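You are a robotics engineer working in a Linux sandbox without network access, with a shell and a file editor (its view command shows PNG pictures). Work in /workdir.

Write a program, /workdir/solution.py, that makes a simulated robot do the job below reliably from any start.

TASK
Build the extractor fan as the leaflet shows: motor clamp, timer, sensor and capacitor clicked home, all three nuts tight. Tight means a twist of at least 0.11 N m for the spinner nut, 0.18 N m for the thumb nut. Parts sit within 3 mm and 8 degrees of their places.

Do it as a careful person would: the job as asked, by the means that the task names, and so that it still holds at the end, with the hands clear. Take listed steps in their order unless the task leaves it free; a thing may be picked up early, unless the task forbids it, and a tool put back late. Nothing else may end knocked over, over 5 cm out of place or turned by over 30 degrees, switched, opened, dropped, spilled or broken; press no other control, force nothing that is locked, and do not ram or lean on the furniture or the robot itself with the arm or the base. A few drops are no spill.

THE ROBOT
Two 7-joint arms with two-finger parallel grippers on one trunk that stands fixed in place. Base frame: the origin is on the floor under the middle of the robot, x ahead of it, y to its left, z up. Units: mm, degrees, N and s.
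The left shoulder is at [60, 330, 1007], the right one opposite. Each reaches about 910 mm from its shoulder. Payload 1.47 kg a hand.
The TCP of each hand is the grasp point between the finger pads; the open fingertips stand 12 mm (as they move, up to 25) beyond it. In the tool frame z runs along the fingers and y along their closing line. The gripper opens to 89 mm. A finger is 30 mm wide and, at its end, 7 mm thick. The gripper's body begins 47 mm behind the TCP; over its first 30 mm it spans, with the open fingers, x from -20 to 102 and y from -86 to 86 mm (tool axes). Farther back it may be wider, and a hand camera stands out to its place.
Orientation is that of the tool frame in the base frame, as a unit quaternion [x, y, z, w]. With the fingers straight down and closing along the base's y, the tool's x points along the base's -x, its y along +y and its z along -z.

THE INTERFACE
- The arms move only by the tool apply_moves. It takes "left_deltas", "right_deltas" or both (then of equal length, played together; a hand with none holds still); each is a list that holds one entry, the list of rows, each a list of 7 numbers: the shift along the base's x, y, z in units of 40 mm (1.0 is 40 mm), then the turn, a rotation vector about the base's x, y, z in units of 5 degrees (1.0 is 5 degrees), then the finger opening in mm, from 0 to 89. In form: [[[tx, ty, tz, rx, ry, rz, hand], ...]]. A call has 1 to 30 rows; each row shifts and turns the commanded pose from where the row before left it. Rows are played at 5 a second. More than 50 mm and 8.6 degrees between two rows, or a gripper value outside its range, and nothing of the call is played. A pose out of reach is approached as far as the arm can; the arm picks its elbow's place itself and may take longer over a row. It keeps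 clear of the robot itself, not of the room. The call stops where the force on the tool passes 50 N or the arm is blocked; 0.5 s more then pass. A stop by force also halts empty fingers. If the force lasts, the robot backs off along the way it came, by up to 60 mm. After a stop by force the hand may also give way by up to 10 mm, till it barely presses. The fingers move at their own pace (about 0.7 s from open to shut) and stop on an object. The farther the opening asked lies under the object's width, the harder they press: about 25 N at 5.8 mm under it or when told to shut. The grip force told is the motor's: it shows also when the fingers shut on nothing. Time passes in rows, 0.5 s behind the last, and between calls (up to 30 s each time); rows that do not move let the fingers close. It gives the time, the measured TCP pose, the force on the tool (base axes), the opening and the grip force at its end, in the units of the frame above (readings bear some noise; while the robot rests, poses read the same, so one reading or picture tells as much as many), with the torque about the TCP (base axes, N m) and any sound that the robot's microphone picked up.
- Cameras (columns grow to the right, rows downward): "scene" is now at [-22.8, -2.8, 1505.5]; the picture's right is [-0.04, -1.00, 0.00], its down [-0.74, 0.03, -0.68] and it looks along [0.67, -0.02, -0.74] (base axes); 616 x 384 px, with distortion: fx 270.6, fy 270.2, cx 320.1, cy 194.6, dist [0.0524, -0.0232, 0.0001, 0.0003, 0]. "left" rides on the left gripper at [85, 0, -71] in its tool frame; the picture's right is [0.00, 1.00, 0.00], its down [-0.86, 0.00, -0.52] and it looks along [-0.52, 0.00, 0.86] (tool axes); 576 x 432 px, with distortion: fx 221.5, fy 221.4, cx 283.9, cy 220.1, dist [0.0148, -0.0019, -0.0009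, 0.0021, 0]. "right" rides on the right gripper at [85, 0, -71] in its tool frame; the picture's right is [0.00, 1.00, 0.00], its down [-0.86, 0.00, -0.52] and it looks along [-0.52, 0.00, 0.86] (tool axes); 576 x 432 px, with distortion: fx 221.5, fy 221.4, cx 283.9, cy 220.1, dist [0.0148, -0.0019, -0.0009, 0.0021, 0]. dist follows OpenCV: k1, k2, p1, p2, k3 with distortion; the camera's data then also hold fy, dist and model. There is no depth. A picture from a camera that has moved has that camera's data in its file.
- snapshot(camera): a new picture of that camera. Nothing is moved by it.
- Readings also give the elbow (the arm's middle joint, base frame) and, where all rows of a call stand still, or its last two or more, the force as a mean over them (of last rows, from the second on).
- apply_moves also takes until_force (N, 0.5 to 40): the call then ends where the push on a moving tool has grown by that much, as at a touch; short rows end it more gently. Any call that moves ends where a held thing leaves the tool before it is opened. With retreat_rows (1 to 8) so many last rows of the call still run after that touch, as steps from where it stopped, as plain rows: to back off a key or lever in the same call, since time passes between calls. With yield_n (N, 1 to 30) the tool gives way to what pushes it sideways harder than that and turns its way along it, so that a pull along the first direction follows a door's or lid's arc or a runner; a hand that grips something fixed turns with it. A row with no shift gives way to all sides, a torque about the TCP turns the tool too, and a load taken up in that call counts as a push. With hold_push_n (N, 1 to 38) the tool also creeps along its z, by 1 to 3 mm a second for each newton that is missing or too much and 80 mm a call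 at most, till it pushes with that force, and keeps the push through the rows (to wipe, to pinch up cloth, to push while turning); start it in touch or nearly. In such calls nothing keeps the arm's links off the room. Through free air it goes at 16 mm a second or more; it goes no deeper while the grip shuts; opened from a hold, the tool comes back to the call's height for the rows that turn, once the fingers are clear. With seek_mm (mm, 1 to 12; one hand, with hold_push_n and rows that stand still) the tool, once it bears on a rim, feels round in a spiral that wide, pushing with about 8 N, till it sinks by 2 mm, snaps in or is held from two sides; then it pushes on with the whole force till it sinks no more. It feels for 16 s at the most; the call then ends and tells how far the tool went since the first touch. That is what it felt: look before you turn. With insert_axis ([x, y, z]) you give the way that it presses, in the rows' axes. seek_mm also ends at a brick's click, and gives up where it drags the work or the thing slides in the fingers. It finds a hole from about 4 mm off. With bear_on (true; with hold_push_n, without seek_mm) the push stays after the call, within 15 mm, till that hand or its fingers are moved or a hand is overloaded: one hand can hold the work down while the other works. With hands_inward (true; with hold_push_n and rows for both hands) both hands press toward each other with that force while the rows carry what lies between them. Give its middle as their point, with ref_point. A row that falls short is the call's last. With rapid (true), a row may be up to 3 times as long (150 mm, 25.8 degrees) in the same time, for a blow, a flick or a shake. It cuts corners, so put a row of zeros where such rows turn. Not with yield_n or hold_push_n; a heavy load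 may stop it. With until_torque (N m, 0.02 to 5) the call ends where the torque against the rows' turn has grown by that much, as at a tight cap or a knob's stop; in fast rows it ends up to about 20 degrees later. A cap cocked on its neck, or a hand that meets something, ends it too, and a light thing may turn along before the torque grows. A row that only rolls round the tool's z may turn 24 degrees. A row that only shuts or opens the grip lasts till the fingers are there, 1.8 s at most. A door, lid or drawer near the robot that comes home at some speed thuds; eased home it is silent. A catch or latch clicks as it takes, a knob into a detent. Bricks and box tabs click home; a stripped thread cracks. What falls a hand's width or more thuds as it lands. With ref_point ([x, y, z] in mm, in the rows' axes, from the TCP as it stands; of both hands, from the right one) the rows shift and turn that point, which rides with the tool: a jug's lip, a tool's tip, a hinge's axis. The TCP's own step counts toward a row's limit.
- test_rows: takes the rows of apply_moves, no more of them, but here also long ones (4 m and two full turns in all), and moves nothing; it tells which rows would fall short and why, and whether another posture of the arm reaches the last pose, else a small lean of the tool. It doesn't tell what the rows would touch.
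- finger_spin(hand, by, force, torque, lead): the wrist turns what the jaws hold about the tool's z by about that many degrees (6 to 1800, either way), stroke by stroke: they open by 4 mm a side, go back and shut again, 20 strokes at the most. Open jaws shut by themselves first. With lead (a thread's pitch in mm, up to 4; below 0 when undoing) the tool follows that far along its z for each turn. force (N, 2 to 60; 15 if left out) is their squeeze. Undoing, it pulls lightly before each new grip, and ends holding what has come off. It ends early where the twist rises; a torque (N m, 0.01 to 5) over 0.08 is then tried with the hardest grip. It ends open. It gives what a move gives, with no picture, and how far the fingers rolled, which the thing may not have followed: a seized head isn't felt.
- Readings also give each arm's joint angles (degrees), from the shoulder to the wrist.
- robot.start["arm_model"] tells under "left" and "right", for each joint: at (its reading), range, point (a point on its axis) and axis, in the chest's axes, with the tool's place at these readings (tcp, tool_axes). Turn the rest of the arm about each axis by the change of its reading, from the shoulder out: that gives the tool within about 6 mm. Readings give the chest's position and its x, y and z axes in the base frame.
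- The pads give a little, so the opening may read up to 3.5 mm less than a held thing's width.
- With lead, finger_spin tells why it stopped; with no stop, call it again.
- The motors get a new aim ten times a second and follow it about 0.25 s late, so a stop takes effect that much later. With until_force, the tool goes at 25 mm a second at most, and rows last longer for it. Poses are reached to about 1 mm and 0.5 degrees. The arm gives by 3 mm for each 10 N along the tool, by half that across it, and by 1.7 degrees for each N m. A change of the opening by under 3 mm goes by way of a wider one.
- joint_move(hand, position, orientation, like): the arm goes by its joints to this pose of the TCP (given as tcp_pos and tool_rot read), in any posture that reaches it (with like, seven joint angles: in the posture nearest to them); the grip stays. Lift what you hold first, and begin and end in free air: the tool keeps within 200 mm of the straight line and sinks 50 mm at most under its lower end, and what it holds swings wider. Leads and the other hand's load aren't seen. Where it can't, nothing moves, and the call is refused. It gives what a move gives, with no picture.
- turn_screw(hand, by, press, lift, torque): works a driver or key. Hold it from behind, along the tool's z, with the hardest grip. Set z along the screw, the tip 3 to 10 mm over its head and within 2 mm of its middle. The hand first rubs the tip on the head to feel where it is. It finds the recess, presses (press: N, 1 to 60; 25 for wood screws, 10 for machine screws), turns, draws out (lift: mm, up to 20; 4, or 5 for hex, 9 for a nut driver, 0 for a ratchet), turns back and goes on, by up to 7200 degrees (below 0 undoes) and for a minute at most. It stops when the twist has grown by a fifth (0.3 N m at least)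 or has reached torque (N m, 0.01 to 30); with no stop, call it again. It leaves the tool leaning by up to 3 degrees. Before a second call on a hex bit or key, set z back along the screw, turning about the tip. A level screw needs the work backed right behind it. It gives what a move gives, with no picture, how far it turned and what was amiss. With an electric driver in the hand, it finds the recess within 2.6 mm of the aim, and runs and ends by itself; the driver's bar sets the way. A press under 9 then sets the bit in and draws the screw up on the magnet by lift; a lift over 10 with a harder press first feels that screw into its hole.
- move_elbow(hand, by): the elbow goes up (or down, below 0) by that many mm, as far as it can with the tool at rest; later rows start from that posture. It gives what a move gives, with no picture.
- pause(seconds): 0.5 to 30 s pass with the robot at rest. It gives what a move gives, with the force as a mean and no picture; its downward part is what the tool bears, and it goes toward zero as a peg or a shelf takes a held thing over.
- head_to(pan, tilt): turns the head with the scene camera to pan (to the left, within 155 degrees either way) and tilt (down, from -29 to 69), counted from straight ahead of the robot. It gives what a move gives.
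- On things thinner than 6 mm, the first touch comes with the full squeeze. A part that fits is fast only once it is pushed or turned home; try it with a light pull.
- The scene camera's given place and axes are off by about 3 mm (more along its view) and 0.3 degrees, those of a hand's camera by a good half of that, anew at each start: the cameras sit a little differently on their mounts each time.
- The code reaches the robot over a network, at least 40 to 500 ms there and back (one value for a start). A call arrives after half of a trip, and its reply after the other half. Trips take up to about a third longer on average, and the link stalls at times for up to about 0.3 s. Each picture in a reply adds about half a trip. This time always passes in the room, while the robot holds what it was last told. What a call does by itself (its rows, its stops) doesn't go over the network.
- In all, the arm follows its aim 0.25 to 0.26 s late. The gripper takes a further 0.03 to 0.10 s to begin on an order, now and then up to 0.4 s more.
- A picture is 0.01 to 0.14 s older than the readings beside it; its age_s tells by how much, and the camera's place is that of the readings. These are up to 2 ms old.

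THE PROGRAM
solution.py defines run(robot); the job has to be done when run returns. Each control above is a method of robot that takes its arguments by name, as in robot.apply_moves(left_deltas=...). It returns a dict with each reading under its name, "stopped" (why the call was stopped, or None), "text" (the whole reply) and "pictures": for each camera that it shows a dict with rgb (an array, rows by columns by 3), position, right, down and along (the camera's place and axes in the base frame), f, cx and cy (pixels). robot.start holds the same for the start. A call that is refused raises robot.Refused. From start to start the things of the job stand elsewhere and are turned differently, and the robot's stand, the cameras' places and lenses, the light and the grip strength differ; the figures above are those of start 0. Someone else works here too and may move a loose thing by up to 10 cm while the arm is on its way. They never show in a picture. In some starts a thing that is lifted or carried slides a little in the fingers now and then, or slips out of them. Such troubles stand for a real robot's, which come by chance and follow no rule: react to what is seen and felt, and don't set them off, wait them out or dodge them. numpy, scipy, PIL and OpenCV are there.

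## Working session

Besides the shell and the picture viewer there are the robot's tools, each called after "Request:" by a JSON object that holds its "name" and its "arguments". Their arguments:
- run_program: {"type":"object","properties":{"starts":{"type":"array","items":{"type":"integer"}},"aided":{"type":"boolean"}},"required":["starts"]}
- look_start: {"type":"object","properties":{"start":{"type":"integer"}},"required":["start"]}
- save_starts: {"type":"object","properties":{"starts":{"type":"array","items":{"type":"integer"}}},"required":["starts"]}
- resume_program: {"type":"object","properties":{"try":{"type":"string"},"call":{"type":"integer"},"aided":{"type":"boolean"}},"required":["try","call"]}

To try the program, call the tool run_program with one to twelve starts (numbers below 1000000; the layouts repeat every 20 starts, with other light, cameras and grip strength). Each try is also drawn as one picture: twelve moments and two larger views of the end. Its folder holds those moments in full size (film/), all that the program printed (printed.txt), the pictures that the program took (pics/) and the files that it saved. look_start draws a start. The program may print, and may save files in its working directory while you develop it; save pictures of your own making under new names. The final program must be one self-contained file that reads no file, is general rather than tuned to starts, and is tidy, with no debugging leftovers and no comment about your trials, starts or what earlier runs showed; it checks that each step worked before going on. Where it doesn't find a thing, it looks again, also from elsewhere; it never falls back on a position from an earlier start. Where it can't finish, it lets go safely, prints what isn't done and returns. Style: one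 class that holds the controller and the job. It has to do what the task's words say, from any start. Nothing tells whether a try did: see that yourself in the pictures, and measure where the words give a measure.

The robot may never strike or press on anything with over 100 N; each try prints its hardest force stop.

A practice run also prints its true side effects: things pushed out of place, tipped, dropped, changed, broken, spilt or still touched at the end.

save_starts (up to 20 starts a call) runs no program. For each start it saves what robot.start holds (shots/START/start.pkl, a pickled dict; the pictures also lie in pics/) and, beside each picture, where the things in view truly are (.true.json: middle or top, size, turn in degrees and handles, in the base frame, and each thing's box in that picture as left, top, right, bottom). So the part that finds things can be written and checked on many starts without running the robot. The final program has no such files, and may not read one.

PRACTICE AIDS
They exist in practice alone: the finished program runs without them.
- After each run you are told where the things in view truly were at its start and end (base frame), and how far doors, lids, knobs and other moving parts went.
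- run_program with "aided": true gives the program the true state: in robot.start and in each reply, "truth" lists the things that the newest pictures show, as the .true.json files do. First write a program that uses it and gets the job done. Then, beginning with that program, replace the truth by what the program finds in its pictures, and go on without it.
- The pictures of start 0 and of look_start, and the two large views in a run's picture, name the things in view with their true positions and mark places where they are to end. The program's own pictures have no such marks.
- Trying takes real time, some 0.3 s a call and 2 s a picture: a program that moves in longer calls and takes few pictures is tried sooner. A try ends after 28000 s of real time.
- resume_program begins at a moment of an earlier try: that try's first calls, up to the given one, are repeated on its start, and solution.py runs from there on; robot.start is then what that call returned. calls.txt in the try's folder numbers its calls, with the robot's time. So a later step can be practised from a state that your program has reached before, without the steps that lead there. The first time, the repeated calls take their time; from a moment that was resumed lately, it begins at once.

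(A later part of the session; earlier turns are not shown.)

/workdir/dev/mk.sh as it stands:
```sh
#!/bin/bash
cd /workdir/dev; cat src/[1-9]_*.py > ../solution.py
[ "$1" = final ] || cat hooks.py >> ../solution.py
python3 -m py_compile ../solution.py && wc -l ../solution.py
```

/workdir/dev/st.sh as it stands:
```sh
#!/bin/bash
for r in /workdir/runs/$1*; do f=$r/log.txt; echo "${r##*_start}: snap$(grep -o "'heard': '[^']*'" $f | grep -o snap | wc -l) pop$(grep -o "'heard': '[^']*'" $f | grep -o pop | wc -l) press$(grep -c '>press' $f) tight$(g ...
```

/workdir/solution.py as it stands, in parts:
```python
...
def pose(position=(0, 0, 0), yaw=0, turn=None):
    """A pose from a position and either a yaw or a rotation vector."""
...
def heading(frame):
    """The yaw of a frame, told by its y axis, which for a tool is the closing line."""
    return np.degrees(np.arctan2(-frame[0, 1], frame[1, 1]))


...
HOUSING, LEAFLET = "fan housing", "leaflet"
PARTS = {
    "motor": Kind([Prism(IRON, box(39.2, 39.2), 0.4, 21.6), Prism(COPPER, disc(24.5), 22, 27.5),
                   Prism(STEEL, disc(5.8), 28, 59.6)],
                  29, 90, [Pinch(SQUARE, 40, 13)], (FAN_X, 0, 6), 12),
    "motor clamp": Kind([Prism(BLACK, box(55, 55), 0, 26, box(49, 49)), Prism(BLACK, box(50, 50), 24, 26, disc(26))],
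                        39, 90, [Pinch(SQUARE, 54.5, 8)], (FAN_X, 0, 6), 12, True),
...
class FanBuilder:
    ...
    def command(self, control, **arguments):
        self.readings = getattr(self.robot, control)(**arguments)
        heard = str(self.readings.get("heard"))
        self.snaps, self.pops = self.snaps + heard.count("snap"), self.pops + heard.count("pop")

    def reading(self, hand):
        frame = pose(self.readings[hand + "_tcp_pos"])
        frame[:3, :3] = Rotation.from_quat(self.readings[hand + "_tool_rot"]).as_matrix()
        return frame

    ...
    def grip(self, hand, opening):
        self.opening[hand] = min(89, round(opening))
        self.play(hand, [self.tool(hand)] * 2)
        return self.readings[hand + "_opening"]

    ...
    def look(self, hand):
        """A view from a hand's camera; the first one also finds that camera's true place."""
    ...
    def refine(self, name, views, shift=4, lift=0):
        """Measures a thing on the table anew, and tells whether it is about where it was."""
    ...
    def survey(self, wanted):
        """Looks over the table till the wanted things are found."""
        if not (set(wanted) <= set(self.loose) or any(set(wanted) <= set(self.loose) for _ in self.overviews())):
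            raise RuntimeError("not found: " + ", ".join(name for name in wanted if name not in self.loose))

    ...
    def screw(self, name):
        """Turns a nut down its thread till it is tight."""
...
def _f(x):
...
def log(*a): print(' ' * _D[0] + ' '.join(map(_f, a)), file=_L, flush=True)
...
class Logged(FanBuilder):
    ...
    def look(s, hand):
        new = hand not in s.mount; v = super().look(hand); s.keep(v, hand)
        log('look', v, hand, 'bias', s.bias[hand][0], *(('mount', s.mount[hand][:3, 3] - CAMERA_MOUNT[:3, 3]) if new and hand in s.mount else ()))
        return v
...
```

Request:
{"name": "run_program", "arguments": {"starts": [133,135,138,139,123,137]}}

```text
start 133: the program ran to its end; ended at 1227 s after 487 calls; force stops 0; side effects: none; picture: runs/032_start133/film.png
truly, at the start (base frame, mm): fan housing middle [497.0, 13.0, 787.0], turned 100.0 degrees; fan motor middle [738.0, 44.0, 770.0], turned -75.0 degrees; impeller middle [666.0, -80.0, 751.0], turned 70.0 degrees; duct ring middle [667.0, 331.0, 775.0], turned 88.0 degrees; fan grille middle [693.0, -250.0, 751.0], turned 67.0 degrees; motor clamp middle [474.0, 194.0, 753.0], turned -116.0 degrees; timer module middle [457.0, -308.0, 758.0], turned -126.0 degrees; humidity sensor middle [784.0, -502.0, 758.0], turned -134.0 degrees; capacitor middle [465.0, -150.0, 760.0], turned -66.0 degrees; spinner nut middle [624.0, 59.0, 748.0], turned 82.0 degrees; thumb nut middle [650.0, -406.0, 748.0], turned -10.0 degrees; thumb nut middle [521.0, -389.0, 748.0], turned -29.0 degrees
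truly, at the end (base frame, mm): fan housing middle [495.0, 12.0, 787.0], turned 101.0 degrees; impeller middle [502.0, -21.0, 785.0], turned 101.0 degrees; duct ring middle [502.0, -21.0, 781.0], turned 52.0 degrees; fan grille middle [502.0, -21.0, 827.0], turned 100.0 degrees; motor clamp middle [501.0, -21.0, 759.0], turned -169.0 degrees; timer module middle [436.0, 77.0, 764.0], turned -80.0 degrees; humidity sensor middle [527.0, 94.0, 764.0], turned -79.0 degrees; capacitor middle [482.0, 85.0, 766.0], turned -74.0 degrees; spinner nut middle [501.0, -21.0, 804.0], turned 58.0 degrees; thumb nut middle [561.0, -62.0, 829.0], turned -7.0 degrees; thumb nut middle [442.0, 20.0, 829.0], turned -8.0 degrees
The fan is built.

start 135: the program ran to its end; ended at 1232 s after 484 calls; force stops 0; side effects: none; picture: runs/032_start135/film.png
truly, at the start (base frame, mm): fan housing middle [649.0, -25.0, 787.0], turned 90.0 degrees; fan motor middle [482.0, -273.0, 770.0], turned 2.0 degrees; impeller middle [480.0, -59.0, 751.0], turned 31.0 degrees; duct ring middle [758.0, 295.0, 775.0], turned -106.0 degrees; fan grille middle [690.0, -297.0, 751.0], turned -152.0 degrees; motor clamp middle [481.0, 252.0, 753.0], turned 74.0 degrees; timer module middle [493.0, -167.0, 758.0], turned -86.0 degrees; humidity sensor middle [501.0, -363.0, 758.0], turned 115.0 degrees; capacitor middle [527.0, -492.0, 760.0], turned -17.0 degrees; spinner nut middle [769.0, 180.0, 748.0], turned -43.0 degrees; thumb nut middle [631.0, -424.0, 748.0], turned 176.0 degrees; thumb nut middle [734.0, -177.0, 748.0], turned 35.0 degrees
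truly, at the end (base frame, mm): fan housing middle [653.0, -21.0, 787.0], turned 90.0 degrees; impeller middle [653.0, -55.0, 785.0], turned 31.0 degrees; duct ring middle [653.0, -54.0, 781.0], turned -138.0 degrees; fan grille middle [652.0, -54.0, 827.0], turned -90.0 degrees; motor clamp middle [652.0, -55.0, 759.0], turned 89.0 degrees; timer module middle [607.0, 53.0, 765.0], turned -91.0 degrees; humidity sensor middle [699.0, 53.0, 764.0], turned 90.0 degrees; capacitor middle [653.0, 53.0, 766.0], turned 13.0 degrees; spinner nut middle [652.0, -55.0, 804.0], turned -11.0 degrees; thumb nut middle [703.0, -107.0, 829.0], turned -174.0 degrees; thumb nut middle [602.0, -4.0, 829.0], turned -90.0 degrees
The fan is built.

start 138: the program ran to its end; ended at 1161 s after 485 calls; force stops 0; side effects: none; picture: runs/032_start138/film.png
truly, at the start (base frame, mm): fan housing middle [585.0, -106.0, 787.0], turned -17.0 degrees; fan motor middle [542.0, 302.0, 770.0], turned 86.0 degrees; impeller middle [673.0, 140.0, 751.0], turned -162.0 degrees; duct ring middle [713.0, 271.0, 775.0], turned 5.0 degrees; fan grille middle [653.0, -308.0, 751.0], turned -94.0 degrees; motor clamp middle [528.0, 196.0, 753.0], turned 72.0 degrees; timer module middle [727.0, -465.0, 758.0], turned -26.0 degrees; humidity sensor middle [763.0, -362.0, 758.0], turned -162.0 degrees; capacitor middle [464.0, -419.0, 760.0], turned 134.0 degrees; spinner nut middle [756.0, -12.0, 748.0], turned 81.0 degrees; thumb nut middle [515.0, -350.0, 748.0], turned 171.0 degrees; thumb nut middle [452.0, -517.0, 748.0], turned -22.0 degrees
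truly, at the end (base frame, mm): fan housing middle [585.0, -106.0, 787.0], turned -17.0 degrees; impeller middle [552.0, -97.0, 785.0], turned 163.0 degrees; duct ring middle [553.0, -96.0, 781.0], turned -26.0 degrees; fan grille middle [553.0, -96.0, 827.0], turned -17.0 degrees; motor clamp middle [552.0, -96.0, 759.0], turned 73.0 degrees; timer module middle [669.0, -84.0, 764.0], turned -18.0 degrees; humidity sensor middle [642.0, -172.0, 764.0], turned 163.0 degrees; capacitor middle [655.0, -128.0, 766.0], turned -155.0 degrees; spinner nut middle [552.0, -96.0, 804.0], turned 58.0 degrees; thumb nut middle [488.0, -130.0, 829.0], turned -177.0 degrees; thumb nut middle [616.0, -63.0, 829.0], turned 18.0 degrees
the fingers did not close on the sensor
the sensor is not where it was
The fan is built.

start 139: the program ran to its end; ended at 1243 s after 535 calls; force stops 0; side effects: none; picture: runs/032_start139/film.png
truly, at the start (base frame, mm): fan housing middle [702.0, -110.0, 787.0], turned -78.0 degrees; fan motor middle [643.0, 101.0, 770.0], turned 6.0 degrees; impeller middle [748.0, 138.0, 751.0], turned -19.0 degrees; duct ring middle [754.0, 300.0, 775.0], turned 94.0 degrees; fan grille middle [653.0, -334.0, 751.0], turned -76.0 degrees; motor clamp middle [546.0, 26.0, 753.0], turned -155.0 degrees; timer module middle [539.0, -570.0, 758.0], turned 142.0 degrees; humidity sensor middle [552.0, -162.0, 758.0], turned 12.0 degrees; capacitor middle [480.0, -78.0, 760.0], turned 16.0 degrees; spinner nut middle [537.0, 357.0, 748.0], turned -64.0 degrees; thumb nut middle [506.0, -441.0, 748.0], turned 86.0 degrees; thumb nut middle [534.0, -263.0, 748.0], turned -152.0 degrees
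truly, at the end (base frame, mm): fan housing middle [661.0, -105.0, 787.0], turned -67.0 degrees; impeller middle [648.0, -74.0, 785.0], turned -5.0 degrees; duct ring middle [648.0, -73.0, 781.0], turned 85.0 degrees; fan grille middle [648.0, -74.0, 827.0], turned -67.0 degrees; motor clamp middle [648.0, -74.0, 759.0], turned 113.0 degrees; timer module middle [732.0, -155.0, 764.0], turned 113.0 degrees; humidity sensor middle [648.0, -192.0, 764.0], turned -67.0 degrees; capacitor middle [690.0, -173.0, 766.0], turned -7.0 degrees; spinner nut middle [648.0, -74.0, 804.0], turned -112.0 degrees; thumb nut middle [715.0, -101.0, 829.0], turned 107.0 degrees; thumb nut middle [581.0, -47.0, 829.0], turned -159.0 degrees
the fingers met something over the duct ring
the duct ring is not where it was
The fan is built.

start 123: the program ran to its end; ended at 1260 s after 520 calls; force stops 0; side effects: none; picture: runs/032_start123/film.png
truly, at the start (base frame, mm): fan housing middle [631.0, -143.0, 787.0], turned 85.0 degrees; fan motor middle [499.0, 25.0, 770.0], turned 20.0 degrees; impeller middle [741.0, 112.0, 751.0], turned 131.0 degrees; duct ring middle [696.0, 337.0, 775.0], turned -66.0 degrees; fan grille middle [607.0, -404.0, 751.0], turned 106.0 degrees; motor clamp middle [574.0, 346.0, 753.0], turned -100.0 degrees; timer module middle [846.0, -385.0, 758.0], turned 38.0 degrees; humidity sensor middle [522.0, -529.0, 758.0], turned -136.0 degrees; capacitor middle [814.0, -498.0, 760.0], turned -127.0 degrees; spinner nut middle [591.0, 19.0, 748.0], turned -107.0 degrees; thumb nut middle [516.0, -234.0, 748.0], turned 83.0 degrees; thumb nut middle [730.0, -310.0, 748.0], turned 12.0 degrees
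truly, at the end (base frame, mm): fan housing middle [630.0, -144.0, 787.0], turned 85.0 degrees; impeller middle [628.0, -177.0, 785.0], turned 85.0 degrees; duct ring middle [627.0, -178.0, 781.0], turned -144.0 degrees; fan grille middle [628.0, -178.0, 827.0], turned 85.0 degrees; motor clamp middle [628.0, -178.0, 759.0], turned -94.0 degrees; timer module middle [591.0, -66.0, 764.0], turned 85.0 degrees; humidity sensor middle [682.0, -74.0, 764.0], turned -95.0 degrees; capacitor middle [637.0, -70.0, 766.0], turned -101.0 degrees; spinner nut middle [628.0, -178.0, 804.0], turned 155.0 degrees; thumb nut middle [674.0, -233.0, 829.0], turned -76.0 degrees; thumb nut middle [581.0, -123.0, 829.0], turned 20.0 degrees
the spinner nut slipped out of the fingers
the fingers did not close on the second thumb nut
the second thumb nut is not where it was
The fan is built.

start 137: the program ran to its end; ended at 1336 s after 545 calls; force stops 0; side effects: none; picture: runs/032_start137/film.png
truly, at the start (base frame, mm): fan housing middle [624.0, -97.0, 787.0], turned -86.0 degrees; fan motor middle [502.0, 162.0, 770.0], turned -81.0 degrees; impeller middle [478.0, -25.0, 751.0], turned 99.0 degrees; duct ring middle [710.0, 127.0, 775.0], turned -33.0 degrees; fan grille middle [506.0, -401.0, 751.0], turned -94.0 degrees; motor clamp middle [518.0, 81.0, 753.0], turned -107.0 degrees; timer module middle [759.0, -106.0, 758.0], turned -161.0 degrees; humidity sensor middle [545.0, -292.0, 758.0], turned 162.0 degrees; capacitor middle [698.0, -335.0, 760.0], turned -62.0 degrees; spinner nut middle [507.0, 277.0, 748.0], turned -17.0 degrees; thumb nut middle [484.0, -177.0, 748.0], turned 38.0 degrees; thumb nut middle [617.0, -449.0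, 748.0], turned 12.0 degrees
truly, at the end (base frame, mm): fan housing middle [625.0, -97.0, 787.0], turned -86.0 degrees; impeller middle [622.0, -64.0, 785.0], turned 31.0 degrees; duct ring middle [623.0, -63.0, 781.0], turned -45.0 degrees; fan grille middle [623.0, -63.0, 827.0], turned -86.0 degrees; motor clamp middle [622.0, -63.0, 759.0], turned -176.0 degrees; timer module middle [677.0, -167.0, 764.0], turned -86.0 degrees; humidity sensor middle [585.0, -174.0, 764.0], turned 93.0 degrees; capacitor middle [631.0, -171.0, 766.0], turned -46.0 degrees; spinner nut middle [623.0, -63.0, 804.0], turned -70.0 degrees; thumb nut middle [677.0, -110.0, 829.0], turned 24.0 degrees; thumb nut middle [568.0, -16.0, 829.0], turned 43.0 degrees
the fingers did not close on the capacitor
the capacitor is not where it was
The fan is built.
```

```bash
cd /workdir/dev; ./st.sh 032; for s in 133 135 138 139 123 137; do echo == $s; grep -E 'UNDO' ../runs/032_start$s/log.txt | sed 's/[()]//g; s/,//g' | cut -c1-230; done
```

```text
123: snap4 pop0 press0 tight6 other[] feel18 Fmax7 0short real 1255 cpu 125
133: snap4 pop0 press0 tight6 other[] feel18 Fmax14 0short real 1219 cpu 101
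135: snap4 pop0 press0 tight6 other[] feel24 Fmax10 0short real 1200 cpu 107
137: snap5 pop1 press5 tight6 other[] feel20 Fmax24 0short real 1313 cpu 116
138: snap4 pop0 press0 tight6 other[] feel17 Fmax12 0short real 1174 cpu 105
139: snap4 pop0 press0 tight6 other[] feel26 Fmax5 0short real 1272 cpu 120
== 133
 UNDO spinner nut [-0.1 -139.1 -0.07 -138.2 -0.05 -137.5 -0.01 -136.9 -0.04 -136.2 -0.12 -135.7 -0.07 -134.7 -0.11 -134.3 -0.15 -133.5 -0.07 -132.7 -0.21 -132.4 -0.13 -131.5] None
 UNDO first thumb nut [-0.08 115.2 -0.07 116.2 -0.11 116.7 -0.12 117.6 -0.11 117.9 -0.08 118.8 0.01 119.6 -0.06 120.3 0.02 121.1 0.0 121.6 -0.02 122.6 -0.01 123.1] None
 UNDO second thumb nut [-0.33 -169.0 -0.3 -168.2 -0.15 -167.5 -0.17 -166.8 -0.21 -166.0 -0.11 -165.3 -0.17 -164.5 -0.17 -164.3 -0.22 -163.4 -0.13 -162.6 -0.16 -161.8 -0.17 -161.1] None
== 135
 UNDO spinner nut [-0.11 -145.8 -0.14 -144.9 -0.17 -144.1 -0.15 -143.6 -0.11 -142.8 -0.12 -141.9 -0.11 -141.5 -0.15 -140.5 -0.13 -140.0 -0.09 -139.1 -0.1 -138.5 -0.04 -137.9] None
 UNDO first thumb nut [-0.04 -151.6 -0.09 -150.7 -0.16 -150.1 -0.07 -149.1 -0.06 -148.7 -0.18 -148.1 -0.07 -147.0 0.0 -146.5 -0.01 -145.9 0.04 -145.2 0.08 -144.5 -0.09 -143.5] None
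 UNDO second thumb nut [-0.07 -170.8 -0.12 -170.1 -0.13 -169.6 -0.13 -168.7 -0.1 -167.9 -0.11 -167.5 -0.11 -166.7 -0.12 -165.6 -0.08 -165.3 -0.08 -164.3 -0.08 -163.8 -0.02 -163.2] None
== 138
 UNDO spinner nut [-0.11 -163.1 -0.18 -162.9 -0.21 -162.2 -0.17 -161.4 -0.16 -160.5 -0.17 -159.8 -0.15 -159.0 -0.18 -158.5 -0.17 -157.7 -0.11 -156.7 -0.16 -156.5 -0.17 -155.5] None
 UNDO first thumb nut [-0.16 -170.5 -0.11 -169.8 -0.18 -168.9 -0.11 -168.1 -0.21 -167.7 -0.11 -166.9 -0.11 -166.1 -0.12 -165.2 -0.04 -164.8 -0.1 -164.0 -0.08 -163.1 -0.08 -162.8] None
 UNDO second thumb nut [-0.18 -153.1 -0.2 -152.3 -0.14 -151.5 -0.16 -150.6 -0.16 -150.1 -0.11 -149.1 -0.14 -148.8 -0.13 -147.7 -0.13 -147.4 -0.11 -146.5 -0.17 -145.9 -0.18 -145.0] None
== 139
 UNDO spinner nut [-0.19 -155.0 -0.12 -154.3 -0.16 -153.6 -0.13 -152.8 -0.08 -152.0 -0.08 -151.4 -0.11 -150.6 -0.11 -150.2 -0.13 -149.1 -0.09 -148.7 -0.11 -147.8 -0.08 -147.2] None
 UNDO first thumb nut [-0.14 -164.1 -0.08 -163.4 -0.06 -162.5 -0.04 -161.9 -0.04 -161.4 -0.09 -160.5 -0.11 -160.0 -0.06 -159.0 -0.05 -158.7 -0.07 -157.6 -0.08 -157.0 -0.07 -156.3] None
 UNDO second thumb nut [-0.04 -154.3 -0.11 -153.5 -0.02 -152.9 0.06 -152.0 -0.09 -151.4 -0.09 -150.7 0.0 -149.9 -0.04 -149.3 -0.1 -148.7 0.06 -147.8 -0.01 -147.3 0.03 -146.4] None
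== 123
 UNDO spinner nut [-0.15 -161.1 -0.07 -160.1 -0.13 -159.9 -0.1 -158.9 -0.09 -158.4 -0.1 -157.5 -0.08 -157.0 -0.06 -156.0 -0.08 -155.8 -0.03 -154.7 -0.05 -154.0 -0.07 -153.5] None
 UNDO first thumb nut [-0.11 -177.1 -0.13 -176.3 -0.22 -175.9 -0.21 -175.0 -0.14 -174.0 -0.22 -173.7 -0.1 -172.9 -0.3 -172.2 -0.13 -171.4 -0.13 -171.1 -0.19 -170.2 -0.29 -169.6] None
 UNDO second thumb nut [-0.26 -177.4 -0.09 -176.7 -0.19 -176.0 -0.16 -175.3 -0.21 -174.5 -0.29 -173.8 -0.24 -173.0 -0.17 -172.2 -0.15 -171.4 -0.18 -171.1 -0.14 -170.2 -0.1 -169.4] None
== 137
 UNDO spinner nut [-0.16 -161.1 -0.15 -160.3 -0.11 -159.5 -0.17 -159.1 -0.12 -158.2 -0.12 -157.4 -0.11 -156.5 -0.1 -156.0 -0.12 -155.2 -0.1 -154.6 -0.11 -153.8 -0.12 -153.2] None
 UNDO first thumb nut [-0.2 -163.2 -0.11 -162.9 -0.16 -162.1 -0.15 -161.2 -0.2 -160.5 -0.2 -160.0 -0.18 -159.3 -0.19 -158.3 -0.18 -157.9 -0.19 -156.9 -0.18 -156.5 -0.05 -155.6] None
 UNDO second thumb nut [-0.23 -148.5 -0.16 -147.8 -0.13 -147.4 -0.28 -146.5 -0.28 -145.8 -0.19 -145.1 -0.18 -144.4 -0.23 -143.9 -0.12 -143.2 -0.17 -142.3 -0.2 -141.5 -0.16 -141.1] None
```

```bash
cd /workdir/dev; grep -E 'NUT|>screw|finge|!screw' ../runs/032_start135/log.txt | sed 's/q\[[^]]*\]//; s/the twist at the wrist rose to the//' | cut -c1-190
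```

```text
 >screw spinner nut
  NUT 6.24 [652.05, -53.9, 830.12] [-0.04, -0.27]
  NUT 5.29 [651.74, -54.15, 829.16] [-0.15, -0.39]
  NUT 4.40 [651.47, -54.23, 828.27] [-0.36, 0.16]
  NUT 3.75 [651.42, -54.26, 827.62] [0.36, -0.05]
  NUT 2.84 [651.16, -54.26, 826.71] [-0.17, -0.19]
  NUT 2.22 [651.34, -54.1, 826.09] [-0.39, 0.12]
  NUT 1.33 [651.38, -53.99, 825.2] [-0.07, 0.1]
  NUT 0.04 [651.68, -54.03, 823.91] [0.32, -0.05]
  NUT -0.28 [651.52, -53.75, 823.59] [0.02, -0.21]
  .231 finge t523 r n0 p[652.0, -54.8, 823.0] F[0.4, 0.3, -0.1] M0.01 o40.1  {'stopped': ' torque asked for', 'fingers rolled': 2.0, 'strokes': 2}
  NUT -0.10 [651.32, -53.81, 823.77] [-0.03, 0.2]
 >screw spinner nut
  NUT 0.11 [651.45, -54.12, 823.99] [0.27, -0.21]
  NUT 0.20 [651.35, -53.98, 824.07] [0.07, 0.09]
  .267 finge t589 r n0 p[651.5, -55.1, 823.3] F[-0.3, -0.1, -0.1] M0.01 o39.6  {'stopped': ' torque asked for', 'fingers rolled': 2.0, 'strokes': 2}
  NUT 0.22 [651.59, -53.87, 824.1] [0.23, -0.3]
 >screw first thumb nut
  NUT 6.49 [601.17, -2.45, 855.35] [-0.48, -0.05]
  .349 finge t798 r n0 p[601.6, -4.0, 851.5] F[-0.4, -0.6, 0.5] M0.04 o39.1  {'fingers rolled': 1000.0, 'strokes': 7}
  NUT 3.48 [600.96, -1.98, 852.34] [0.16, -0.3]
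  .356 finge t867 r n0 p[601.3, -3.2, 849.1] F[-0.5, -0.2, 0.0] M0.03 o39.9  {'fingers rolled': 1000.0, 'strokes': 7}
  NUT 1.44 [601.27, -2.23, 850.29] [-0.29, -0.05]
  .363 finge t898 r n0 p[601.3, -3.7, 848.4] F[-0.9, 0.1, -0.4] M0.04 o38.4  {'stopped': ' torque asked for', 'fingers rolled': 164.0, 'strokes': 4}
  NUT 0.62 [601.04, -2.48, 849.48] [-0.27, -0.21]
 >screw first thumb nut
  NUT 0.42 [600.82, -2.46, 849.28] [-0.39, 0.36]
  .394 finge t953 r n0 p[601.1, -3.4, 848.9] F[0.0, 0.5, -0.6] M0.02 o39.8  {'stopped': ' torque asked for', 'fingers rolled': 2.0, 'strokes': 2}
  NUT 0.65 [600.76, -2.2, 849.5] [-0.26, 0.19]
 >screw second thumb nut
  NUT 6.73 [702.39, -104.54, 855.59] [-0.08, -0.24]
  .430 finge t1068 r n0 p[702.8, -105.9, 852.2] F[0.0, -0.5, 0.5] M-0.02 o38.9  {'fingers rolled': 1000.0, 'strokes': 7}
  NUT 4.14 [702.56, -105.07, 852.99] [-0.16, -0.01]
  .436 finge t1136 r n0 p[702.9, -106.6, 848.3] F[-0.4, 0.3, -1.0] M0.01 o39.4  {'fingers rolled': 1000.0, 'strokes': 7}
  NUT 1.67 [702.7, -105.03, 850.52] [0.0, -0.08]
  .442 finge t1158 r n0 p[703.1, -106.7, 849.0] F[-0.3, 0.1, 0.8] M-0.01 o39.0  {'stopped': ' torque asked for', 'fingers rolled': 130.0, 'strokes': 3}
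  NUT 1.31 [702.43, -105.23, 850.16] [0.21, 0.31]
 >screw second thumb nut
  NUT 1.57 [702.72, -105.27, 850.42] [-0.26, -0.22]
  .476 finge t1215 r n0 p[703.6, -106.7, 849.2] F[0.2, 0.0, -0.3] M0.02 o38.6  {'stopped': ' torque asked for', 'fingers rolled': 0.0, 'strokes': 2}
  NUT 1.35 [702.67, -105.18, 850.2] [-0.03, -0.12]
```

```bash
cd /workdir/dev; grep -B6 -m1 '>screw first' ../runs/032_start133/log.txt | cut -c1-120; grep -h "left the tool" ../runs/030_start11[1-4]/log.txt | grep '^ *\.' | cut -c1-110 | head -12
cat > exp7.py <<'EOF'


def _steps(s, hand, n, d, tag, limit=9):
    m = []
    for i in range(n):
        s.command("apply_moves", **{hand + "_deltas": [[[0, 0, 0, 0, 0, d / 5, 0]]]}); a = s.readings[hand + '_moment'][2]
        s.command("pause", seconds=1.5)
        m.append('%.1f:%.2f/%.2f' % (heading(s.reading(hand)), a, s.readings[hand + '_moment'][2]))
        if s.readings[hand + '_moment'][2] > limit: break
    v = s.look(hand); s.refine(HOUSING, [v], 4)
    print(tag, ' '.join(m), s.readings.get('heard'), 'housing', _f(s.loose[HOUSING]), s.readings[hand + '_force'], s.readings[hand + '_gripper_force'])
def _build(s):
    for n in list(PARTS)[:10]:
        s.fitted[n] = pose(PARTS[n].seat) @ pose((0, 0, PARTS[n].thread * ('thumb' in n)), 0); s.done.append(n)
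    s.survey([LEAFLET, HOUSING])
    s.screw('first thumb nut')
    hand = min(s.away)
    _steps(s, hand, 5, 0, 'free') if 0 else None
    s.grip(hand, 0); s.grip(hand, 0)
    _steps(s, hand, 4, 0, 'still')
    _steps(s, hand, 10, -0.7, 'tighten', 0.33)
    _steps(s, hand, 8, 0.7, 'undo')
    _steps(s, hand, 12, 4, 'undo')
    _steps(s, hand, 20, -4, 'tighten', 0.33)
    s.grip(hand, 40)
Logged.build = _build
EOF
./mk.sh; cat exp7.py >> ../solution.py
```

```text
   .335 apply t699 r n3 p[443.0, 18.4, 883.9] F[0.5, 0.1, 0.6] M0.02 o36.3 
   .336 apply t701 r n2 p[442.9, 19.6, 883.6] F[-0.3, -0.7, -0.4] M0.04 o89.1 
   look v337 right bias [-0.11, 0.99, 1.14]
   measure fan housing [-0.26, 0.26, 0.0] [0.0, 0.0, 0.22] 0.88
  measure first thumb nut [-0.26, 0.12, -0.02] [0.0, 0.0, -0.0] 0.68
  TRUTH []
 >screw first thumb nut
  .377 joint t820 r n0 p[594.7, -164.5, 848.5] F[0.4, -0.8, 0.1] M-0.03 o25.3 q[3, 26, 16, 104, -9, 51, 54] {'
 .378 apply t822 r n3 p[595.2, -164.1, 877.4] F[0.6, 0.3, 0.6] M-0.01 o23.8 {'stopped': 'stopped in row 3 (rig
  .499 joint t1084 r n0 p[725.9, -210.8, 848.3] F[0.1, 0.2, -0.5] M0.02 o25.7 q[-1, 51, 20, 64, -16, 68, -42] 
 .500 apply t1085 r n3 p[726.1, -209.8, 871.3] F[0.4, 0.5, 1.7] M-0.01 o24.6 {'stopped': 'stopped in row 3 (ri
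  .370 joint t771 r n0 p[609.7, -195.5, 848.3] F[0.7, -0.1, -0.7] M-0.02 o25.7 q[-2, 27, 18, 103, -10, 52, -92
 .371 apply t772 r n3 p[610.7, -194.9, 884.9] F[0.1, -0.2, 0.6] M-0.02 o23.7 {'stopped': 'stopped in row 3 (ri
  .383 joint t792 r n0 p[609.6, -202.8, 848.3] F[-0.2, -0.1, -0.3] M-0.04 o25.7 q[6, 26, 8, 104, -5, 51, -67] 
 .384 apply t793 r n3 p[612.3, -203.5, 883.7] F[0.5, 0.1, -0.7] M-0.03 o23.8 {'stopped': 'stopped in row 3 (ri
  .489 joint t1028 r n0 p[696.5, -94.1, 848.6] F[-0.4, 1.4, 1.3] M-0.01 o25.7 q[12, 51, 15, 63, -12, 68, -31] 
 .490 apply t1030 r n3 p[697.0, -96.6, 868.0] F[0.4, 0.0, 0.2] M-0.01 o23.3 {'stopped': 'stopped in row 3 (rig
  .502 joint t1051 r n0 p[698.1, -90.3, 848.3] F[0.2, -0.7, 0.6] M-0.03 o25.1 q[16, 51, 8, 62, -6, 68, 125] {'
 .503 apply t1052 r n3 p[696.7, -89.2, 865.9] F[0.0, 0.1, 1.4] M-0.03 o23.9 {'stopped': 'stopped in row 3 (rig
1744 ../solution.py
```

Request:
{"name": "resume_program", "arguments": {"try": "032_start133", "call": 337}}

```text
start 133: the program ran to its end; ended at 757 s after 21 calls; force stops 0; side effects: none; picture: runs/033_start133/film.png
truly, at the start (base frame, mm): fan housing middle [497.0, 13.0, 787.0], turned 100.0 degrees; fan motor middle [738.0, 44.0, 770.0], turned -75.0 degrees; impeller middle [666.0, -80.0, 751.0], turned 70.0 degrees; duct ring middle [667.0, 331.0, 775.0], turned 88.0 degrees; fan grille middle [693.0, -250.0, 751.0], turned 67.0 degrees; motor clamp middle [474.0, 194.0, 753.0], turned -116.0 degrees; timer module middle [457.0, -308.0, 758.0], turned -126.0 degrees; humidity sensor middle [784.0, -502.0, 758.0], turned -134.0 degrees; capacitor middle [465.0, -150.0, 760.0], turned -66.0 degrees; spinner nut middle [624.0, 59.0, 748.0],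 turned 82.0 degrees; thumb nut middle [650.0, -406.0, 748.0], turned -10.0 degrees; thumb nut middle [521.0, -389.0, 748.0], turned -29.0 degrees
truly, at the end (base frame, mm): fan housing middle [497.0, 13.0, 787.0], turned 97.0 degrees; fan motor middle [501.0, -21.0, 776.0], turned -171.0 degrees; impeller middle [666.0, -80.0, 751.0], turned 70.0 degrees; duct ring middle [507.0, -20.0, 786.0], turned 52.0 degrees; fan grille middle [502.0, -16.0, 836.0], turned 101.0 degrees; motor clamp middle [501.0, -21.0, 759.0], turned -173.0 degrees; timer module middle [442.0, 80.0, 764.0], turned -82.0 degrees; humidity sensor middle [533.0, 92.0, 764.0], turned -82.0 degrees; capacitor middle [487.0, 86.0, 767.0], turned -81.0 degrees; spinner nut middle [501.0, -21.0, 804.0], turned 77.0 degrees; thumb nut middle [650.0, -406.0, 748.0], turned -10.0 degrees; thumb nut middle [521.0, -389.0, 748.0], turned -29.0 degrees
(name, hand, 0)
    ~~~~~~~~~~~~~^^^^^^^^^^^^^^^
  File "solution.py", line 1705, in straddle
    r = super().straddle(name, hand, twist); log('NUT', s.thread_left(name), r, carried(inv(s.tool(hand)), r)[:2]); return r
  File "solution.py", line 1447, in straddle
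    raise RuntimeError(f"the {name} is not seen between the fingers")
RuntimeError: the first thumb nut is not seen between the fingers
```

```bash
cd /workdir/dev; cat > exp7.py <<'EOF'


def _steps(s, hand, n, d, tag, limit=9):
    m = []
    for i in range(n):
        s.command("apply_moves", **{hand + "_deltas": [[[0, 0, 0, 0, 0, d / 5, 0]]]}); a = s.readings[hand + '_moment'][2]
        s.command("pause", seconds=1.5)
        m.append('%.1f:%.2f/%.2f' % (heading(s.reading(hand)), a, s.readings[hand + '_moment'][2]))
        if s.readings[hand + '_moment'][2] > limit: break
    v = s.look(hand); s.refine(HOUSING, [v], 4)
    log('EXP', tag, ' '.join(m), s.readings.get('heard'), 'housing', _f(s.loose[HOUSING]), s.readings[hand + '_force'], s.readings[hand + '_gripper_force'])
_screw = Logged.screw
def _screw2(s, name):
    _screw(s, name)
    hand = min(s.away); log('EXP', name)
    s.grip(hand, 0); s.grip(hand, 0)
    _steps(s, hand, 3, 0, 'still')
    _steps(s, hand, 8, -0.7, 'tighten', 0.33)
    _steps(s, hand, 5, 0.7, 'undo')
    if 'first' in name:
        _steps(s, hand, 10, 5, 'undo')
        _steps(s, hand, 20, -5, 'tighten', 0.33)
    s.grip(hand, 40)
Logged.screw = _screw2
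EOF
./mk.sh; cat exp7.py >> ../solution.py
```

```text
1744 ../solution.py
```

Request:
{"name": "run_program", "arguments": {"starts": [153,155]}}

```text
start 153: the program ran to its end; ended at 1316 s after 587 calls; force stops 0; side effects: none; picture: runs/034_start153/film.png
truly, at the start (base frame, mm): fan housing middle [497.0, 13.0, 787.0], turned 100.0 degrees; fan motor middle [738.0, 44.0, 770.0], turned -75.0 degrees; impeller middle [666.0, -80.0, 751.0], turned 70.0 degrees; duct ring middle [667.0, 331.0, 775.0], turned 88.0 degrees; fan grille middle [693.0, -250.0, 751.0], turned 67.0 degrees; motor clamp middle [474.0, 194.0, 753.0], turned -116.0 degrees; timer module middle [457.0, -308.0, 758.0], turned -126.0 degrees; humidity sensor middle [784.0, -502.0, 758.0], turned -134.0 degrees; capacitor middle [465.0, -150.0, 760.0], turned -66.0 degrees; spinner nut middle [624.0, 59.0, 748.0], turned 82.0 degrees; thumb nut middle [650.0, -406.0, 748.0], turned -10.0 degrees; thumb nut middle [521.0, -389.0, 748.0], turned -29.0 degrees
truly, at the end (base frame, mm): fan housing middle [495.0, 14.0, 787.0], turned 97.0 degrees; impeller middle [499.0, -20.0, 785.0], turned 98.0 degrees; duct ring middle [500.0, -20.0, 781.0], turned 51.0 degrees; fan grille middle [499.0, -19.0, 827.0], turned 97.0 degrees; motor clamp middle [499.0, -19.0, 759.0], turned -173.0 degrees; timer module middle [440.0, 82.0, 764.0], turned -83.0 degrees; humidity sensor middle [531.0, 94.0, 764.0], turned -82.0 degrees; capacitor middle [486.0, 88.0, 766.0], turned -74.0 degrees; spinner nut middle [499.0, -19.0, 804.0], turned 51.0 degrees; thumb nut middle [556.0, -64.0, 829.0], turned -6.0 degrees; thumb nut middle [442.0, 25.0, 829.0],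 turned -11.0 degrees
the fingers did not close on the motor clamp
the motor clamp is not where it was
The fan is built.

start 155: the program ran to its end; ended at 1348 s after 565 calls; force stops 0; side effects: none; picture: runs/034_start155/film.png
truly, at the start (base frame, mm): fan housing middle [649.0, -25.0, 787.0], turned 90.0 degrees; fan motor middle [482.0, -273.0, 770.0], turned 2.0 degrees; impeller middle [480.0, -59.0, 751.0], turned 31.0 degrees; duct ring middle [758.0, 295.0, 775.0], turned -106.0 degrees; fan grille middle [690.0, -297.0, 751.0], turned -152.0 degrees; motor clamp middle [481.0, 252.0, 753.0], turned 74.0 degrees; timer module middle [493.0, -167.0, 758.0], turned -86.0 degrees; humidity sensor middle [501.0, -363.0, 758.0], turned 115.0 degrees; capacitor middle [527.0, -492.0, 760.0], turned -17.0 degrees; spinner nut middle [769.0, 180.0, 748.0], turned -43.0 degrees; thumb nut middle [631.0, -424.0, 748.0], turned 176.0 degrees; thumb nut middle [734.0, -177.0, 748.0], turned 35.0 degrees
truly, at the end (base frame, mm): fan housing middle [649.0, -26.0, 787.0], turned 88.0 degrees; impeller middle [648.0, -60.0, 785.0], turned 28.0 degrees; duct ring middle [648.0, -60.0, 781.0], turned -141.0 degrees; fan grille middle [647.0, -60.0, 827.0], turned -92.0 degrees; motor clamp middle [647.0, -60.0, 759.0], turned 87.0 degrees; timer module middle [606.0, 49.0, 764.0], turned -92.0 degrees; humidity sensor middle [698.0, 46.0, 764.0], turned 88.0 degrees; capacitor middle [652.0, 47.0, 766.0], turned 11.0 degrees; spinner nut middle [648.0, -60.0, 804.0], turned -134.0 degrees; thumb nut middle [696.0, -113.0, 829.0], turned -177.0 degrees; thumb nut middle [599.0, -8.0, 829.0], turned -2.0 degrees
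The fan is built.
```

```bash
cd /workdir/dev; for r in ../runs/034*; do grep -E 'EXP|torque asked' $r/log.txt | sed 's/q\[[^]]*\]//; s/the twist at the wrist rose to the//; s/^ *//' | cut -c1-420; done
```

```text
.251 finge t543 r n0 p[502.5, -20.1, 823.4] F[0.0, -0.7, -0.2] M-0.01 o39.7  {'stopped': ' torque asked for', 'fingers rolled': 2.0, 'strokes': 2}
EXP spinner nut
EXP still -152.6:0.02/-0.01 -152.6:-0.03/0.00 -152.6:0.03/0.00 None housing <496.1 14.1 740.0 y99.6 t0.0> [0.40 -0.30 0.90] 27.80
EXP tighten -153.1:-0.01/-0.03 -153.7:0.07/0.03 -154.3:0.02/0.03 -154.9:0.22/0.12 -155.8:0.23/0.16 -156.6:0.26/0.14 -157.0:0.20/0.18 -157.7:0.25/0.16 None housing <496.3 14.1 740.0 y99.6 t0.0> [-2.70 1.00 0.40] 27.80
EXP undo -157.4:-0.06/0.01 -156.6:-0.01/0.01 -156.1:-0.01/0.01 -155.0:0.01/0.00 -154.7:-0.07/-0.06 None housing <496.1 14.2 740.0 y99.7 t0.0> [0.40 0.00 -0.30] 28.20
.382 finge t891 l n0 p[440.8, 22.8, 848.8] F[-1.0, -0.2, -0.2] M0.03 o39.4  {'stopped': ' torque asked for', 'fingers rolled': 174.0, 'strokes': 4}
EXP first thumb nut
EXP still 129.1:-0.11/-0.01 129.1:0.00/-0.12 129.1:-0.13/0.02 None housing <495.0 15.1 740.0 y99.1 t0.0> [-1.50 -2.20 0.30] 27.60
EXP tighten 128.4:0.08/0.12 127.5:0.13/0.12 127.0:0.15/0.04 126.1:0.25/0.07 125.6:0.20/0.06 124.8:0.27/0.17 124.5:0.19/0.18 123.5:0.25/0.11 None housing <495.3 15.2 740.0 y99.2 t0.0> [-0.60 0.20 1.50] 27.80
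EXP undo 124.1:-0.11/0.02 124.3:-0.20/-0.03 125.0:-0.21/-0.05 125.9:-0.18/-0.11 126.5:-0.16/-0.01 None housing <495.3 15.4 740.0 y99.1 t0.0> [-0.60 -2.40 0.40] 27.60
EXP undo 131.5:-0.31/-0.07 136.6:-0.21/-0.05 141.6:-0.10/-0.05 146.4:-0.11/-0.05 151.6:-0.07/-0.02 156.8:-0.01/-0.02 161.6:-0.04/-0.04 166.7:-0.02/-0.05 171.9:-0.01/-0.03 176.7:-0.04/-0.02 None housing <495.2 15.9 740.0 y99.2 t0.0> [-2.40 1.40 0.50] 27.20
EXP tighten 171.7:0.04/-0.04 166.8:0.03/-0.03 161.9:0.03/0.01 156.8:0.01/-0.02 151.6:0.11/0.02 146.9:0.01/0.04 141.9:0.14/0.13 136.9:0.18/0.11 132.1:0.24/0.08 127.1:0.23/0.07 122.1:0.36/0.17 117.0:0.17/0.09 112.0:0.21/0.08 107.0:0.13/0.12 101.7:-0.03/-0.04 97.0:0.08/0.09 91.9:0.36/0.13 87.2:0.26/0.12 82.1:0.20/0.12 76.7:0.12/0.00 None housing <495.4 15.6 740.0 y97.8 t0.0> [1.10 0.80 1.00] 27.90
.540 finge t1250 r n0 p[556.4, -63.6, 848.8] F[-0.2, 0.3, -0.1] M-0.02 o39.7  {'stopped': ' torque asked for', 'fingers rolled': 194.0, 'strokes': 4}
EXP second thumb nut
EXP still -168.2:0.02/0.07 -168.2:0.04/-0.04 -168.2:-0.05/-0.05 None housing <494.8 15.6 740.0 y97.2 t0.0> [0.70 -2.80 0.90] 27.60
EXP tighten -168.5:0.15/0.07 -169.6:0.22/0.14 -169.9:0.18/0.11 -170.8:0.15/0.14 -171.3:0.19/0.14 -172.1:0.29/0.11 -173.0:0.31/0.19 -173.3:0.31/0.11 None housing <494.5 15.2 740.0 y97.1 t0.0> [-1.00 -1.60 1.80] 28.00
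EXP undo -173.0:-0.11/0.02 -172.4:-0.17/-0.01 -171.9:-0.14/-0.10 -170.9:-0.20/-0.01 -170.5:-0.21/0.02 None housing <494.6 15.2 740.0 y97.1 t0.0> [-0.80 -0.10 3.90] 27.70
.231 finge t530 r n0 p[648.1, -58.6, 823.0] F[-0.7, -0.2, 0.3] M-0.03 o38.9  {'stopped': ' torque asked for', 'fingers rolled': 2.0, 'strokes': 2}
EXP spinner nut
EXP still -146.5:-0.01/0.00 -146.5:-0.01/0.00 -146.5:0.02/0.00 None housing <648.3 -23.2 740.0 y89.1 t0.0> [-0.40 0.00 0.50] 28.10
EXP tighten -147.0:0.01/0.03 -147.5:0.02/0.02 -148.5:0.01/0.00 -148.9:0.03/0.00 -149.4:0.22/0.11 -150.3:0.21/0.08 -151.2:0.28/0.10 -151.5:0.20/0.11 None housing <648.4 -23.5 740.0 y89.1 t0.0> [0.90 0.20 0.10] 28.00
EXP undo -151.0:0.00/0.01 -150.6:-0.01/0.03 -150.1:-0.02/0.03 -149.3:-0.04/0.00 -148.4:-0.11/-0.03 None housing <648.1 -23.3 740.0 y89.1 t0.0> [0.00 1.00 -0.60] 28.00
.367 finge t902 r n0 p[597.9, -7.2, 848.0] F[0.5, 0.0, 0.7] M0.02 o39.5  {'stopped': ' torque asked for', 'fingers rolled': 174.0, 'strokes': 4}
EXP first thumb nut
EXP still -151.0:-0.04/0.02 -151.0:-0.13/-0.07 -151.0:0.04/0.02 None housing <648.2 -23.9 740.0 y89.2 t0.0> [-0.50 -0.40 1.00] 27.80
EXP tighten -151.6:0.12/0.07 -152.3:0.07/-0.07 -153.1:0.13/0.05 -153.9:0.11/-0.10 -154.3:0.09/-0.06 -155.2:0.08/0.03 -156.1:-0.03/-0.11 -156.7:-0.01/-0.01 None housing <648.1 -23.8 740.0 y89.2 t0.0> [-0.70 0.60 0.20] 27.90
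EXP undo -156.3:-0.17/-0.12 -155.4:-0.21/-0.02 -154.9:-0.22/-0.23 -153.9:-0.16/-0.13 -153.5:-0.12/-0.06 None housing <648.2 -23.8 740.0 y89.3 t0.0> [-1.00 0.60 -1.50] 27.50
EXP undo -148.4:-0.07/-0.05 -143.3:-0.11/-0.05 -138.3:-0.08/-0.04 -133.0:-0.03/-0.02 -128.4:0.00/0.02 -123.0:0.05/0.02 -118.2:-0.01/0.00 -113.4:-0.02/0.01 -108.2:-0.07/-0.04 -103.3:0.01/0.01 None housing <647.5 -23.2 740.0 y89.4 t0.0> [-0.10 -0.80 3.00] 27.70
EXP tighten -108.0:0.04/-0.01 -113.3:0.02/-0.03 -118.3:0.02/-0.01 -123.1:0.02/0.02 -128.2:0.03/-0.01 -133.3:0.06/0.02 -138.1:0.05/-0.03 -143.0:0.07/0.03 -148.0:0.14/0.04 -153.1:0.14/0.09 -158.1:0.15/0.07 -163.0:0.26/0.12 -167.8:0.33/0.14 -172.8:0.31/0.21 -177.9:0.22/0.09 177.1:0.13/0.01 171.9:0.12/0.05 166.6:0.06/-0.14 161.9:0.25/0.09 157.0:0.30/0.16 None housing <648.2 -24.9 740.0 y88.1 t0.0> [4.10 -0.50 -0.40] 27.9
.518 finge t1275 r n0 p[696.9, -113.1, 849.4] F[-0.5, -1.0, 0.2] M0.01 o40.1  {'stopped': ' torque asked for', 'fingers rolled': 178.0, 'strokes': 4}
EXP second thumb nut
EXP still -160.4:-0.10/-0.07 -160.4:0.12/0.03 -160.4:-0.02/-0.10 None housing <648.4 -25.4 740.0 y88.0 t0.0> [0.00 -1.50 -0.10] 27.50
EXP tighten -160.8:0.21/0.10 -161.6:0.25/0.12 -162.1:0.26/0.05 -162.9:0.35/0.10 -163.8:0.06/0.11 -164.1:0.19/0.26 -164.9:0.29/0.08 -165.6:0.33/0.16 None housing <648.5 -25.1 740.0 y87.9 t0.0> [-0.30 0.90 0.30] 27.90
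EXP undo -165.2:-0.10/0.02 -164.8:-0.09/0.06 -163.8:-0.15/0.05 -163.3:-0.12/-0.08 -162.6:-0.19/-0.05 None housing <648.6 -25.4 740.0 y87.9 t0.0> [1.30 1.10 -1.40] 27.80
```

```bash
cd /workdir/dev; grep -n -B7 -A75 "'heard': 'pop'" ../runs/032_start137/log.txt | grep -v 'look v\|measure' | sed 's/q\[[^]]*\]//' | cut -c1-150 | head -90
```

```text
175-  settled [-0.17, 0.19, -3.41] [0.07, 0.19, 0.24]
176-  .91 apply t202 r n11 p[584.1, -174.1, 799.9] F[-0.2, -0.3, -0.6] M-0.02 o34.1  {'stopped': "TOUCH 6"}
177-  LOW sensor <0.4 0.2 10.1 y-0.2 t0.2> True
178-  .92 apply t204 r n10 p[583.5, -173.6, 799.5] F[0.0, 0.0, -0.6] M0.0 o34.1  {'stopped': "TOUCH 4"}
179-  LOW sensor <-0.1 -0.4 9.7 y-0.2 t0.1> True
180-  .93 apply t207 r n11 p[583.7, -174.0, 789.3] F[-1.4, 0.1, 0.1] M0.12 o34.1  {'stopped': "TOUCH 11", 'heard': 'snap'}
181-  LOW sensor <0.3 -0.2 -0.5 y-0.0 t0.1> True
182:  .94 apply t209 r n2 p[584.9, -174.4, 789.3] F[0.4, -0.3, 0.4] M-0.02 o43.9 {'heard': 'pop'}
183- >confirm sensor right
184-   .95 apply t210 r n5 p[584.7, -174.0, 883.5] F[-0.3, 0.5, -0.2] M-0.01 o43.9 
185-   .96 apply t212 r n2 p[584.7, -174.1, 883.2] F[-0.8, 0.2, 0.6] M0.04 o88.9 
189-  TRUTH []
190-  >press [<-69.9 20.7 32.0 y150.0 t0.0> <-68.6 20.0 32.0 y150.0 t0.0> <-71.2 21.5 32.0 y150.0 t0.0>] 50
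191-    .98 apply t216 r n9 p[666.7, -38.2, 885.3] F[0.0, -0.3, -0.2] M0.01 o88.9  
194-   .100 apply t218 r n4 p[665.0, -37.8, 840.5] F[0.3, -0.1, 0.0] M0.01 o49.9 
197-   .102 apply t221 r n6 p[664.7, -37.2, 816.2] F[0.3, 1.4, -0.2] M0.0 o49.9 
198-    .103 apply t222 r n2 p[665.3, -37.7, 810.6] F[0.6, -0.1, -1.5] M0.0 o49.9 
199-   settled [0.1, -0.26, -2.9] [-0.07, 0.2, -0.14]
200-   .104 apply t225 r n11 p[665.8, -38.4, 794.3] F[0.0, -0.1, 0.7] M0.04 o49.9  {'stopped': "TOUCH 11"}
201-   .105 apply t227 r n5 p[666.2, -38.5, 793.9] F[-2.8, -2.2, 7.4] M0.04 o50.6 
202-   .106 apply t229 r n7 p[665.3, -38.0, 792.3] F[-9.3, -6.5, 20.8] M0.14 o52.4 
203-   .107 apply t231 r n7 p[665.9, -38.3, 804.0] F[0.1, 0.6, 0.5] M-0.04 o49.7 
204-   .108 apply t233 r n5 p[664.8, -38.5, 883.3] F[0.7, -0.2, 1.1] M0.0 o49.7 
205-  >press [<1.9 -20.8 32.0 y-30.0 t0.0> <0.6 -20.0 32.0 y-30.0 t0.0> <3.2 -21.5 32.0 y-30.0 t0.0>] 50
206-    .109 apply t235 r n4 p[578.6, -87.6, 883.3] F[-0.1, 0.6, -0.1] M-0.01 o88.8 
209-   .111 apply t238 r n4 p[579.2, -89.3, 841.8] F[-0.2, 0.9, -0.6] M0.01 o50.0 
212-   .113 apply t240 r n7 p[578.5, -87.0, 815.4] F[-0.9, 0.0, -0.3] M0.0 o50.0 
213-    .114 apply t242 r n2 p[578.8, -88.2, 811.7] F[-0.5, 0.5, -1.0] M-0.02 o50.0 
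214-   settled [-0.02, 0.09, -3.9] [0.12, -0.11, 0.05]
215-   .115 apply t245 r n12 p[578.7, -87.8, 794.3] F[-0.7, 0.2, 1.5] M0.03 o49.5  {'stopped': "TOUCH 12"}
216-   .116 apply t247 r n5 p[581.6, -89.4, 792.5] F[0.6, -3.1, 6.8] M-0.03 o50.8 
217-   .117 apply t249 r n7 p[588.2, -92.6, 786.6] F[5.7, -6.0, 11.8] M-0.13 o53.2 
218-   .118 apply t252 r n7 p[577.7, -88.6, 802.8] F[0.9, 0.8, 0.3] M-0.05 o50.0 
219-   .119 apply t253 r n5 p[578.8, -88.1, 884.9] F[0.1, -0.4, -0.2] M0.02 o50.0 
220-  >press [<-69.9 20.7 32.0 y150.0 t0.0> <-68.6 20.0 32.0 y150.0 t0.0> <-71.2 21.5 32.0 y150.0 t0.0>] 50
221-    .120 apply t255 r n4 p[664.7, -36.5, 882.6] F[-0.5, 0.6, 0.1] M-0.01 o89.1 
224-   .122 apply t258 r n4 p[665.7, -40.0, 840.5] F[0.8, 0.5, 1.0] M0.0 o50.0 
227-   .124 apply t260 r n6 p[666.5, -38.6, 816.2] F[0.2, -1.1, -0.7] M-0.01 o50.0 
228-    .125 apply t261 r n2 p[665.2, -38.0, 811.5] F[0.5, 0.5, -0.4] M0.02 o50.0 
229-   settled [0.22, -0.06, -3.81] [0.12, 0.17, -0.18]
230-   .126 apply t264 r n12 p[664.8, -36.9, 794.5] F[0.3, -0.3, 2.0] M0.02 o50.0  {'stopped': "TOUCH 12"}
231-   .127 apply t266 r n5 p[665.2, -37.1, 794.0] F[-2.4, -0.6, 6.8] M0.05 o50.2 
232-   .128 apply t268 r n7 p[664.5, -36.4, 792.4] F[-9.0, -4.6, 19.9] M0.12 o52.3 
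233-   .129 apply t270 r n7 p[665.0, -38.1, 803.6] F[0.8, 0.5, -0.9] M0.02 o50.4 
234-   .130 apply t272 r n5 p[664.4, -37.2, 883.1] F[-0.1, 0.3, 0.2] M0.01 o50.4 
235-  >press [<74.0 46.0 41.4 y179.7 t0.0> <74.0 46.0 41.4 y-90.3 t0.0>] 0
236-    .131 apply t274 r n5 p[674.8, -166.9, 885.2] F[-0.1, 0.1, 0.2] M-0.02 o88.9 
239-   .133 apply t277 r n4 p[678.8, -167.9, 852.3] F[-0.9, -0.2, 0.3] M-0.01 o0.2 
242-   .135 apply t280 r n7 p[676.2, -166.5, 826.5] F[0.0, 0.0, 0.4] M0.0 o0.2 
243-    .136 apply t281 r n2 p[676.4, -166.4, 822.5] F[0.1, -0.1, -0.6] M0.02 o0.2 
244-   settled [0.26, -0.43, -3.78] [0.34, -0.23, -0.45]
245-   .137 apply t284 r n12 p[675.8, -167.3, 806.4] F[-0.2, 0.1, 0.7] M0.0 o0.2  {'stopped': "TOUCH 11"}
246-   .138 apply t286 r n5 p[675.8, -165.9, 806.6] F[-0.9, -0.4, 0.6] M0.02 o0.2 {'stopped': "TOUCH 5"}
247-   .139 apply t288 r n7 p[676.1, -165.8, 806.5] F[-5.7, -1.6, 15.5] M0.01 o0.2 
248-   .140 apply t290 r n7 p[676.5, -166.7, 821.4] F[-0.3, -0.3, -0.2] M0.0 o0.2 
249-   .141 apply t292 r n4 p[676.5, -166.8, 882.5] F[-0.2, 0.2, -0.3] M-0.02 o0.2 
250-  >press [<74.0 -46.0 41.4 y-0.4 t0.0> <74.0 -46.0 41.4 y89.6 t0.0>] 0
251-    .142 apply t293 r n4 p[583.5, -175.4, 884.5] F[-0.1, -0.7, -0.1] M-0.01 o88.8 
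254-   .144 apply t296 r n4 p[585.4, -173.0, 852.6] F[0.0, 0.6, -0.6] M0.01 o0.0 
257-   .146 apply t299 r n7 p[584.8, -173.4, 826.6] F[-0.2, 0.4, 0.0] M-0.03 o0.0 
```

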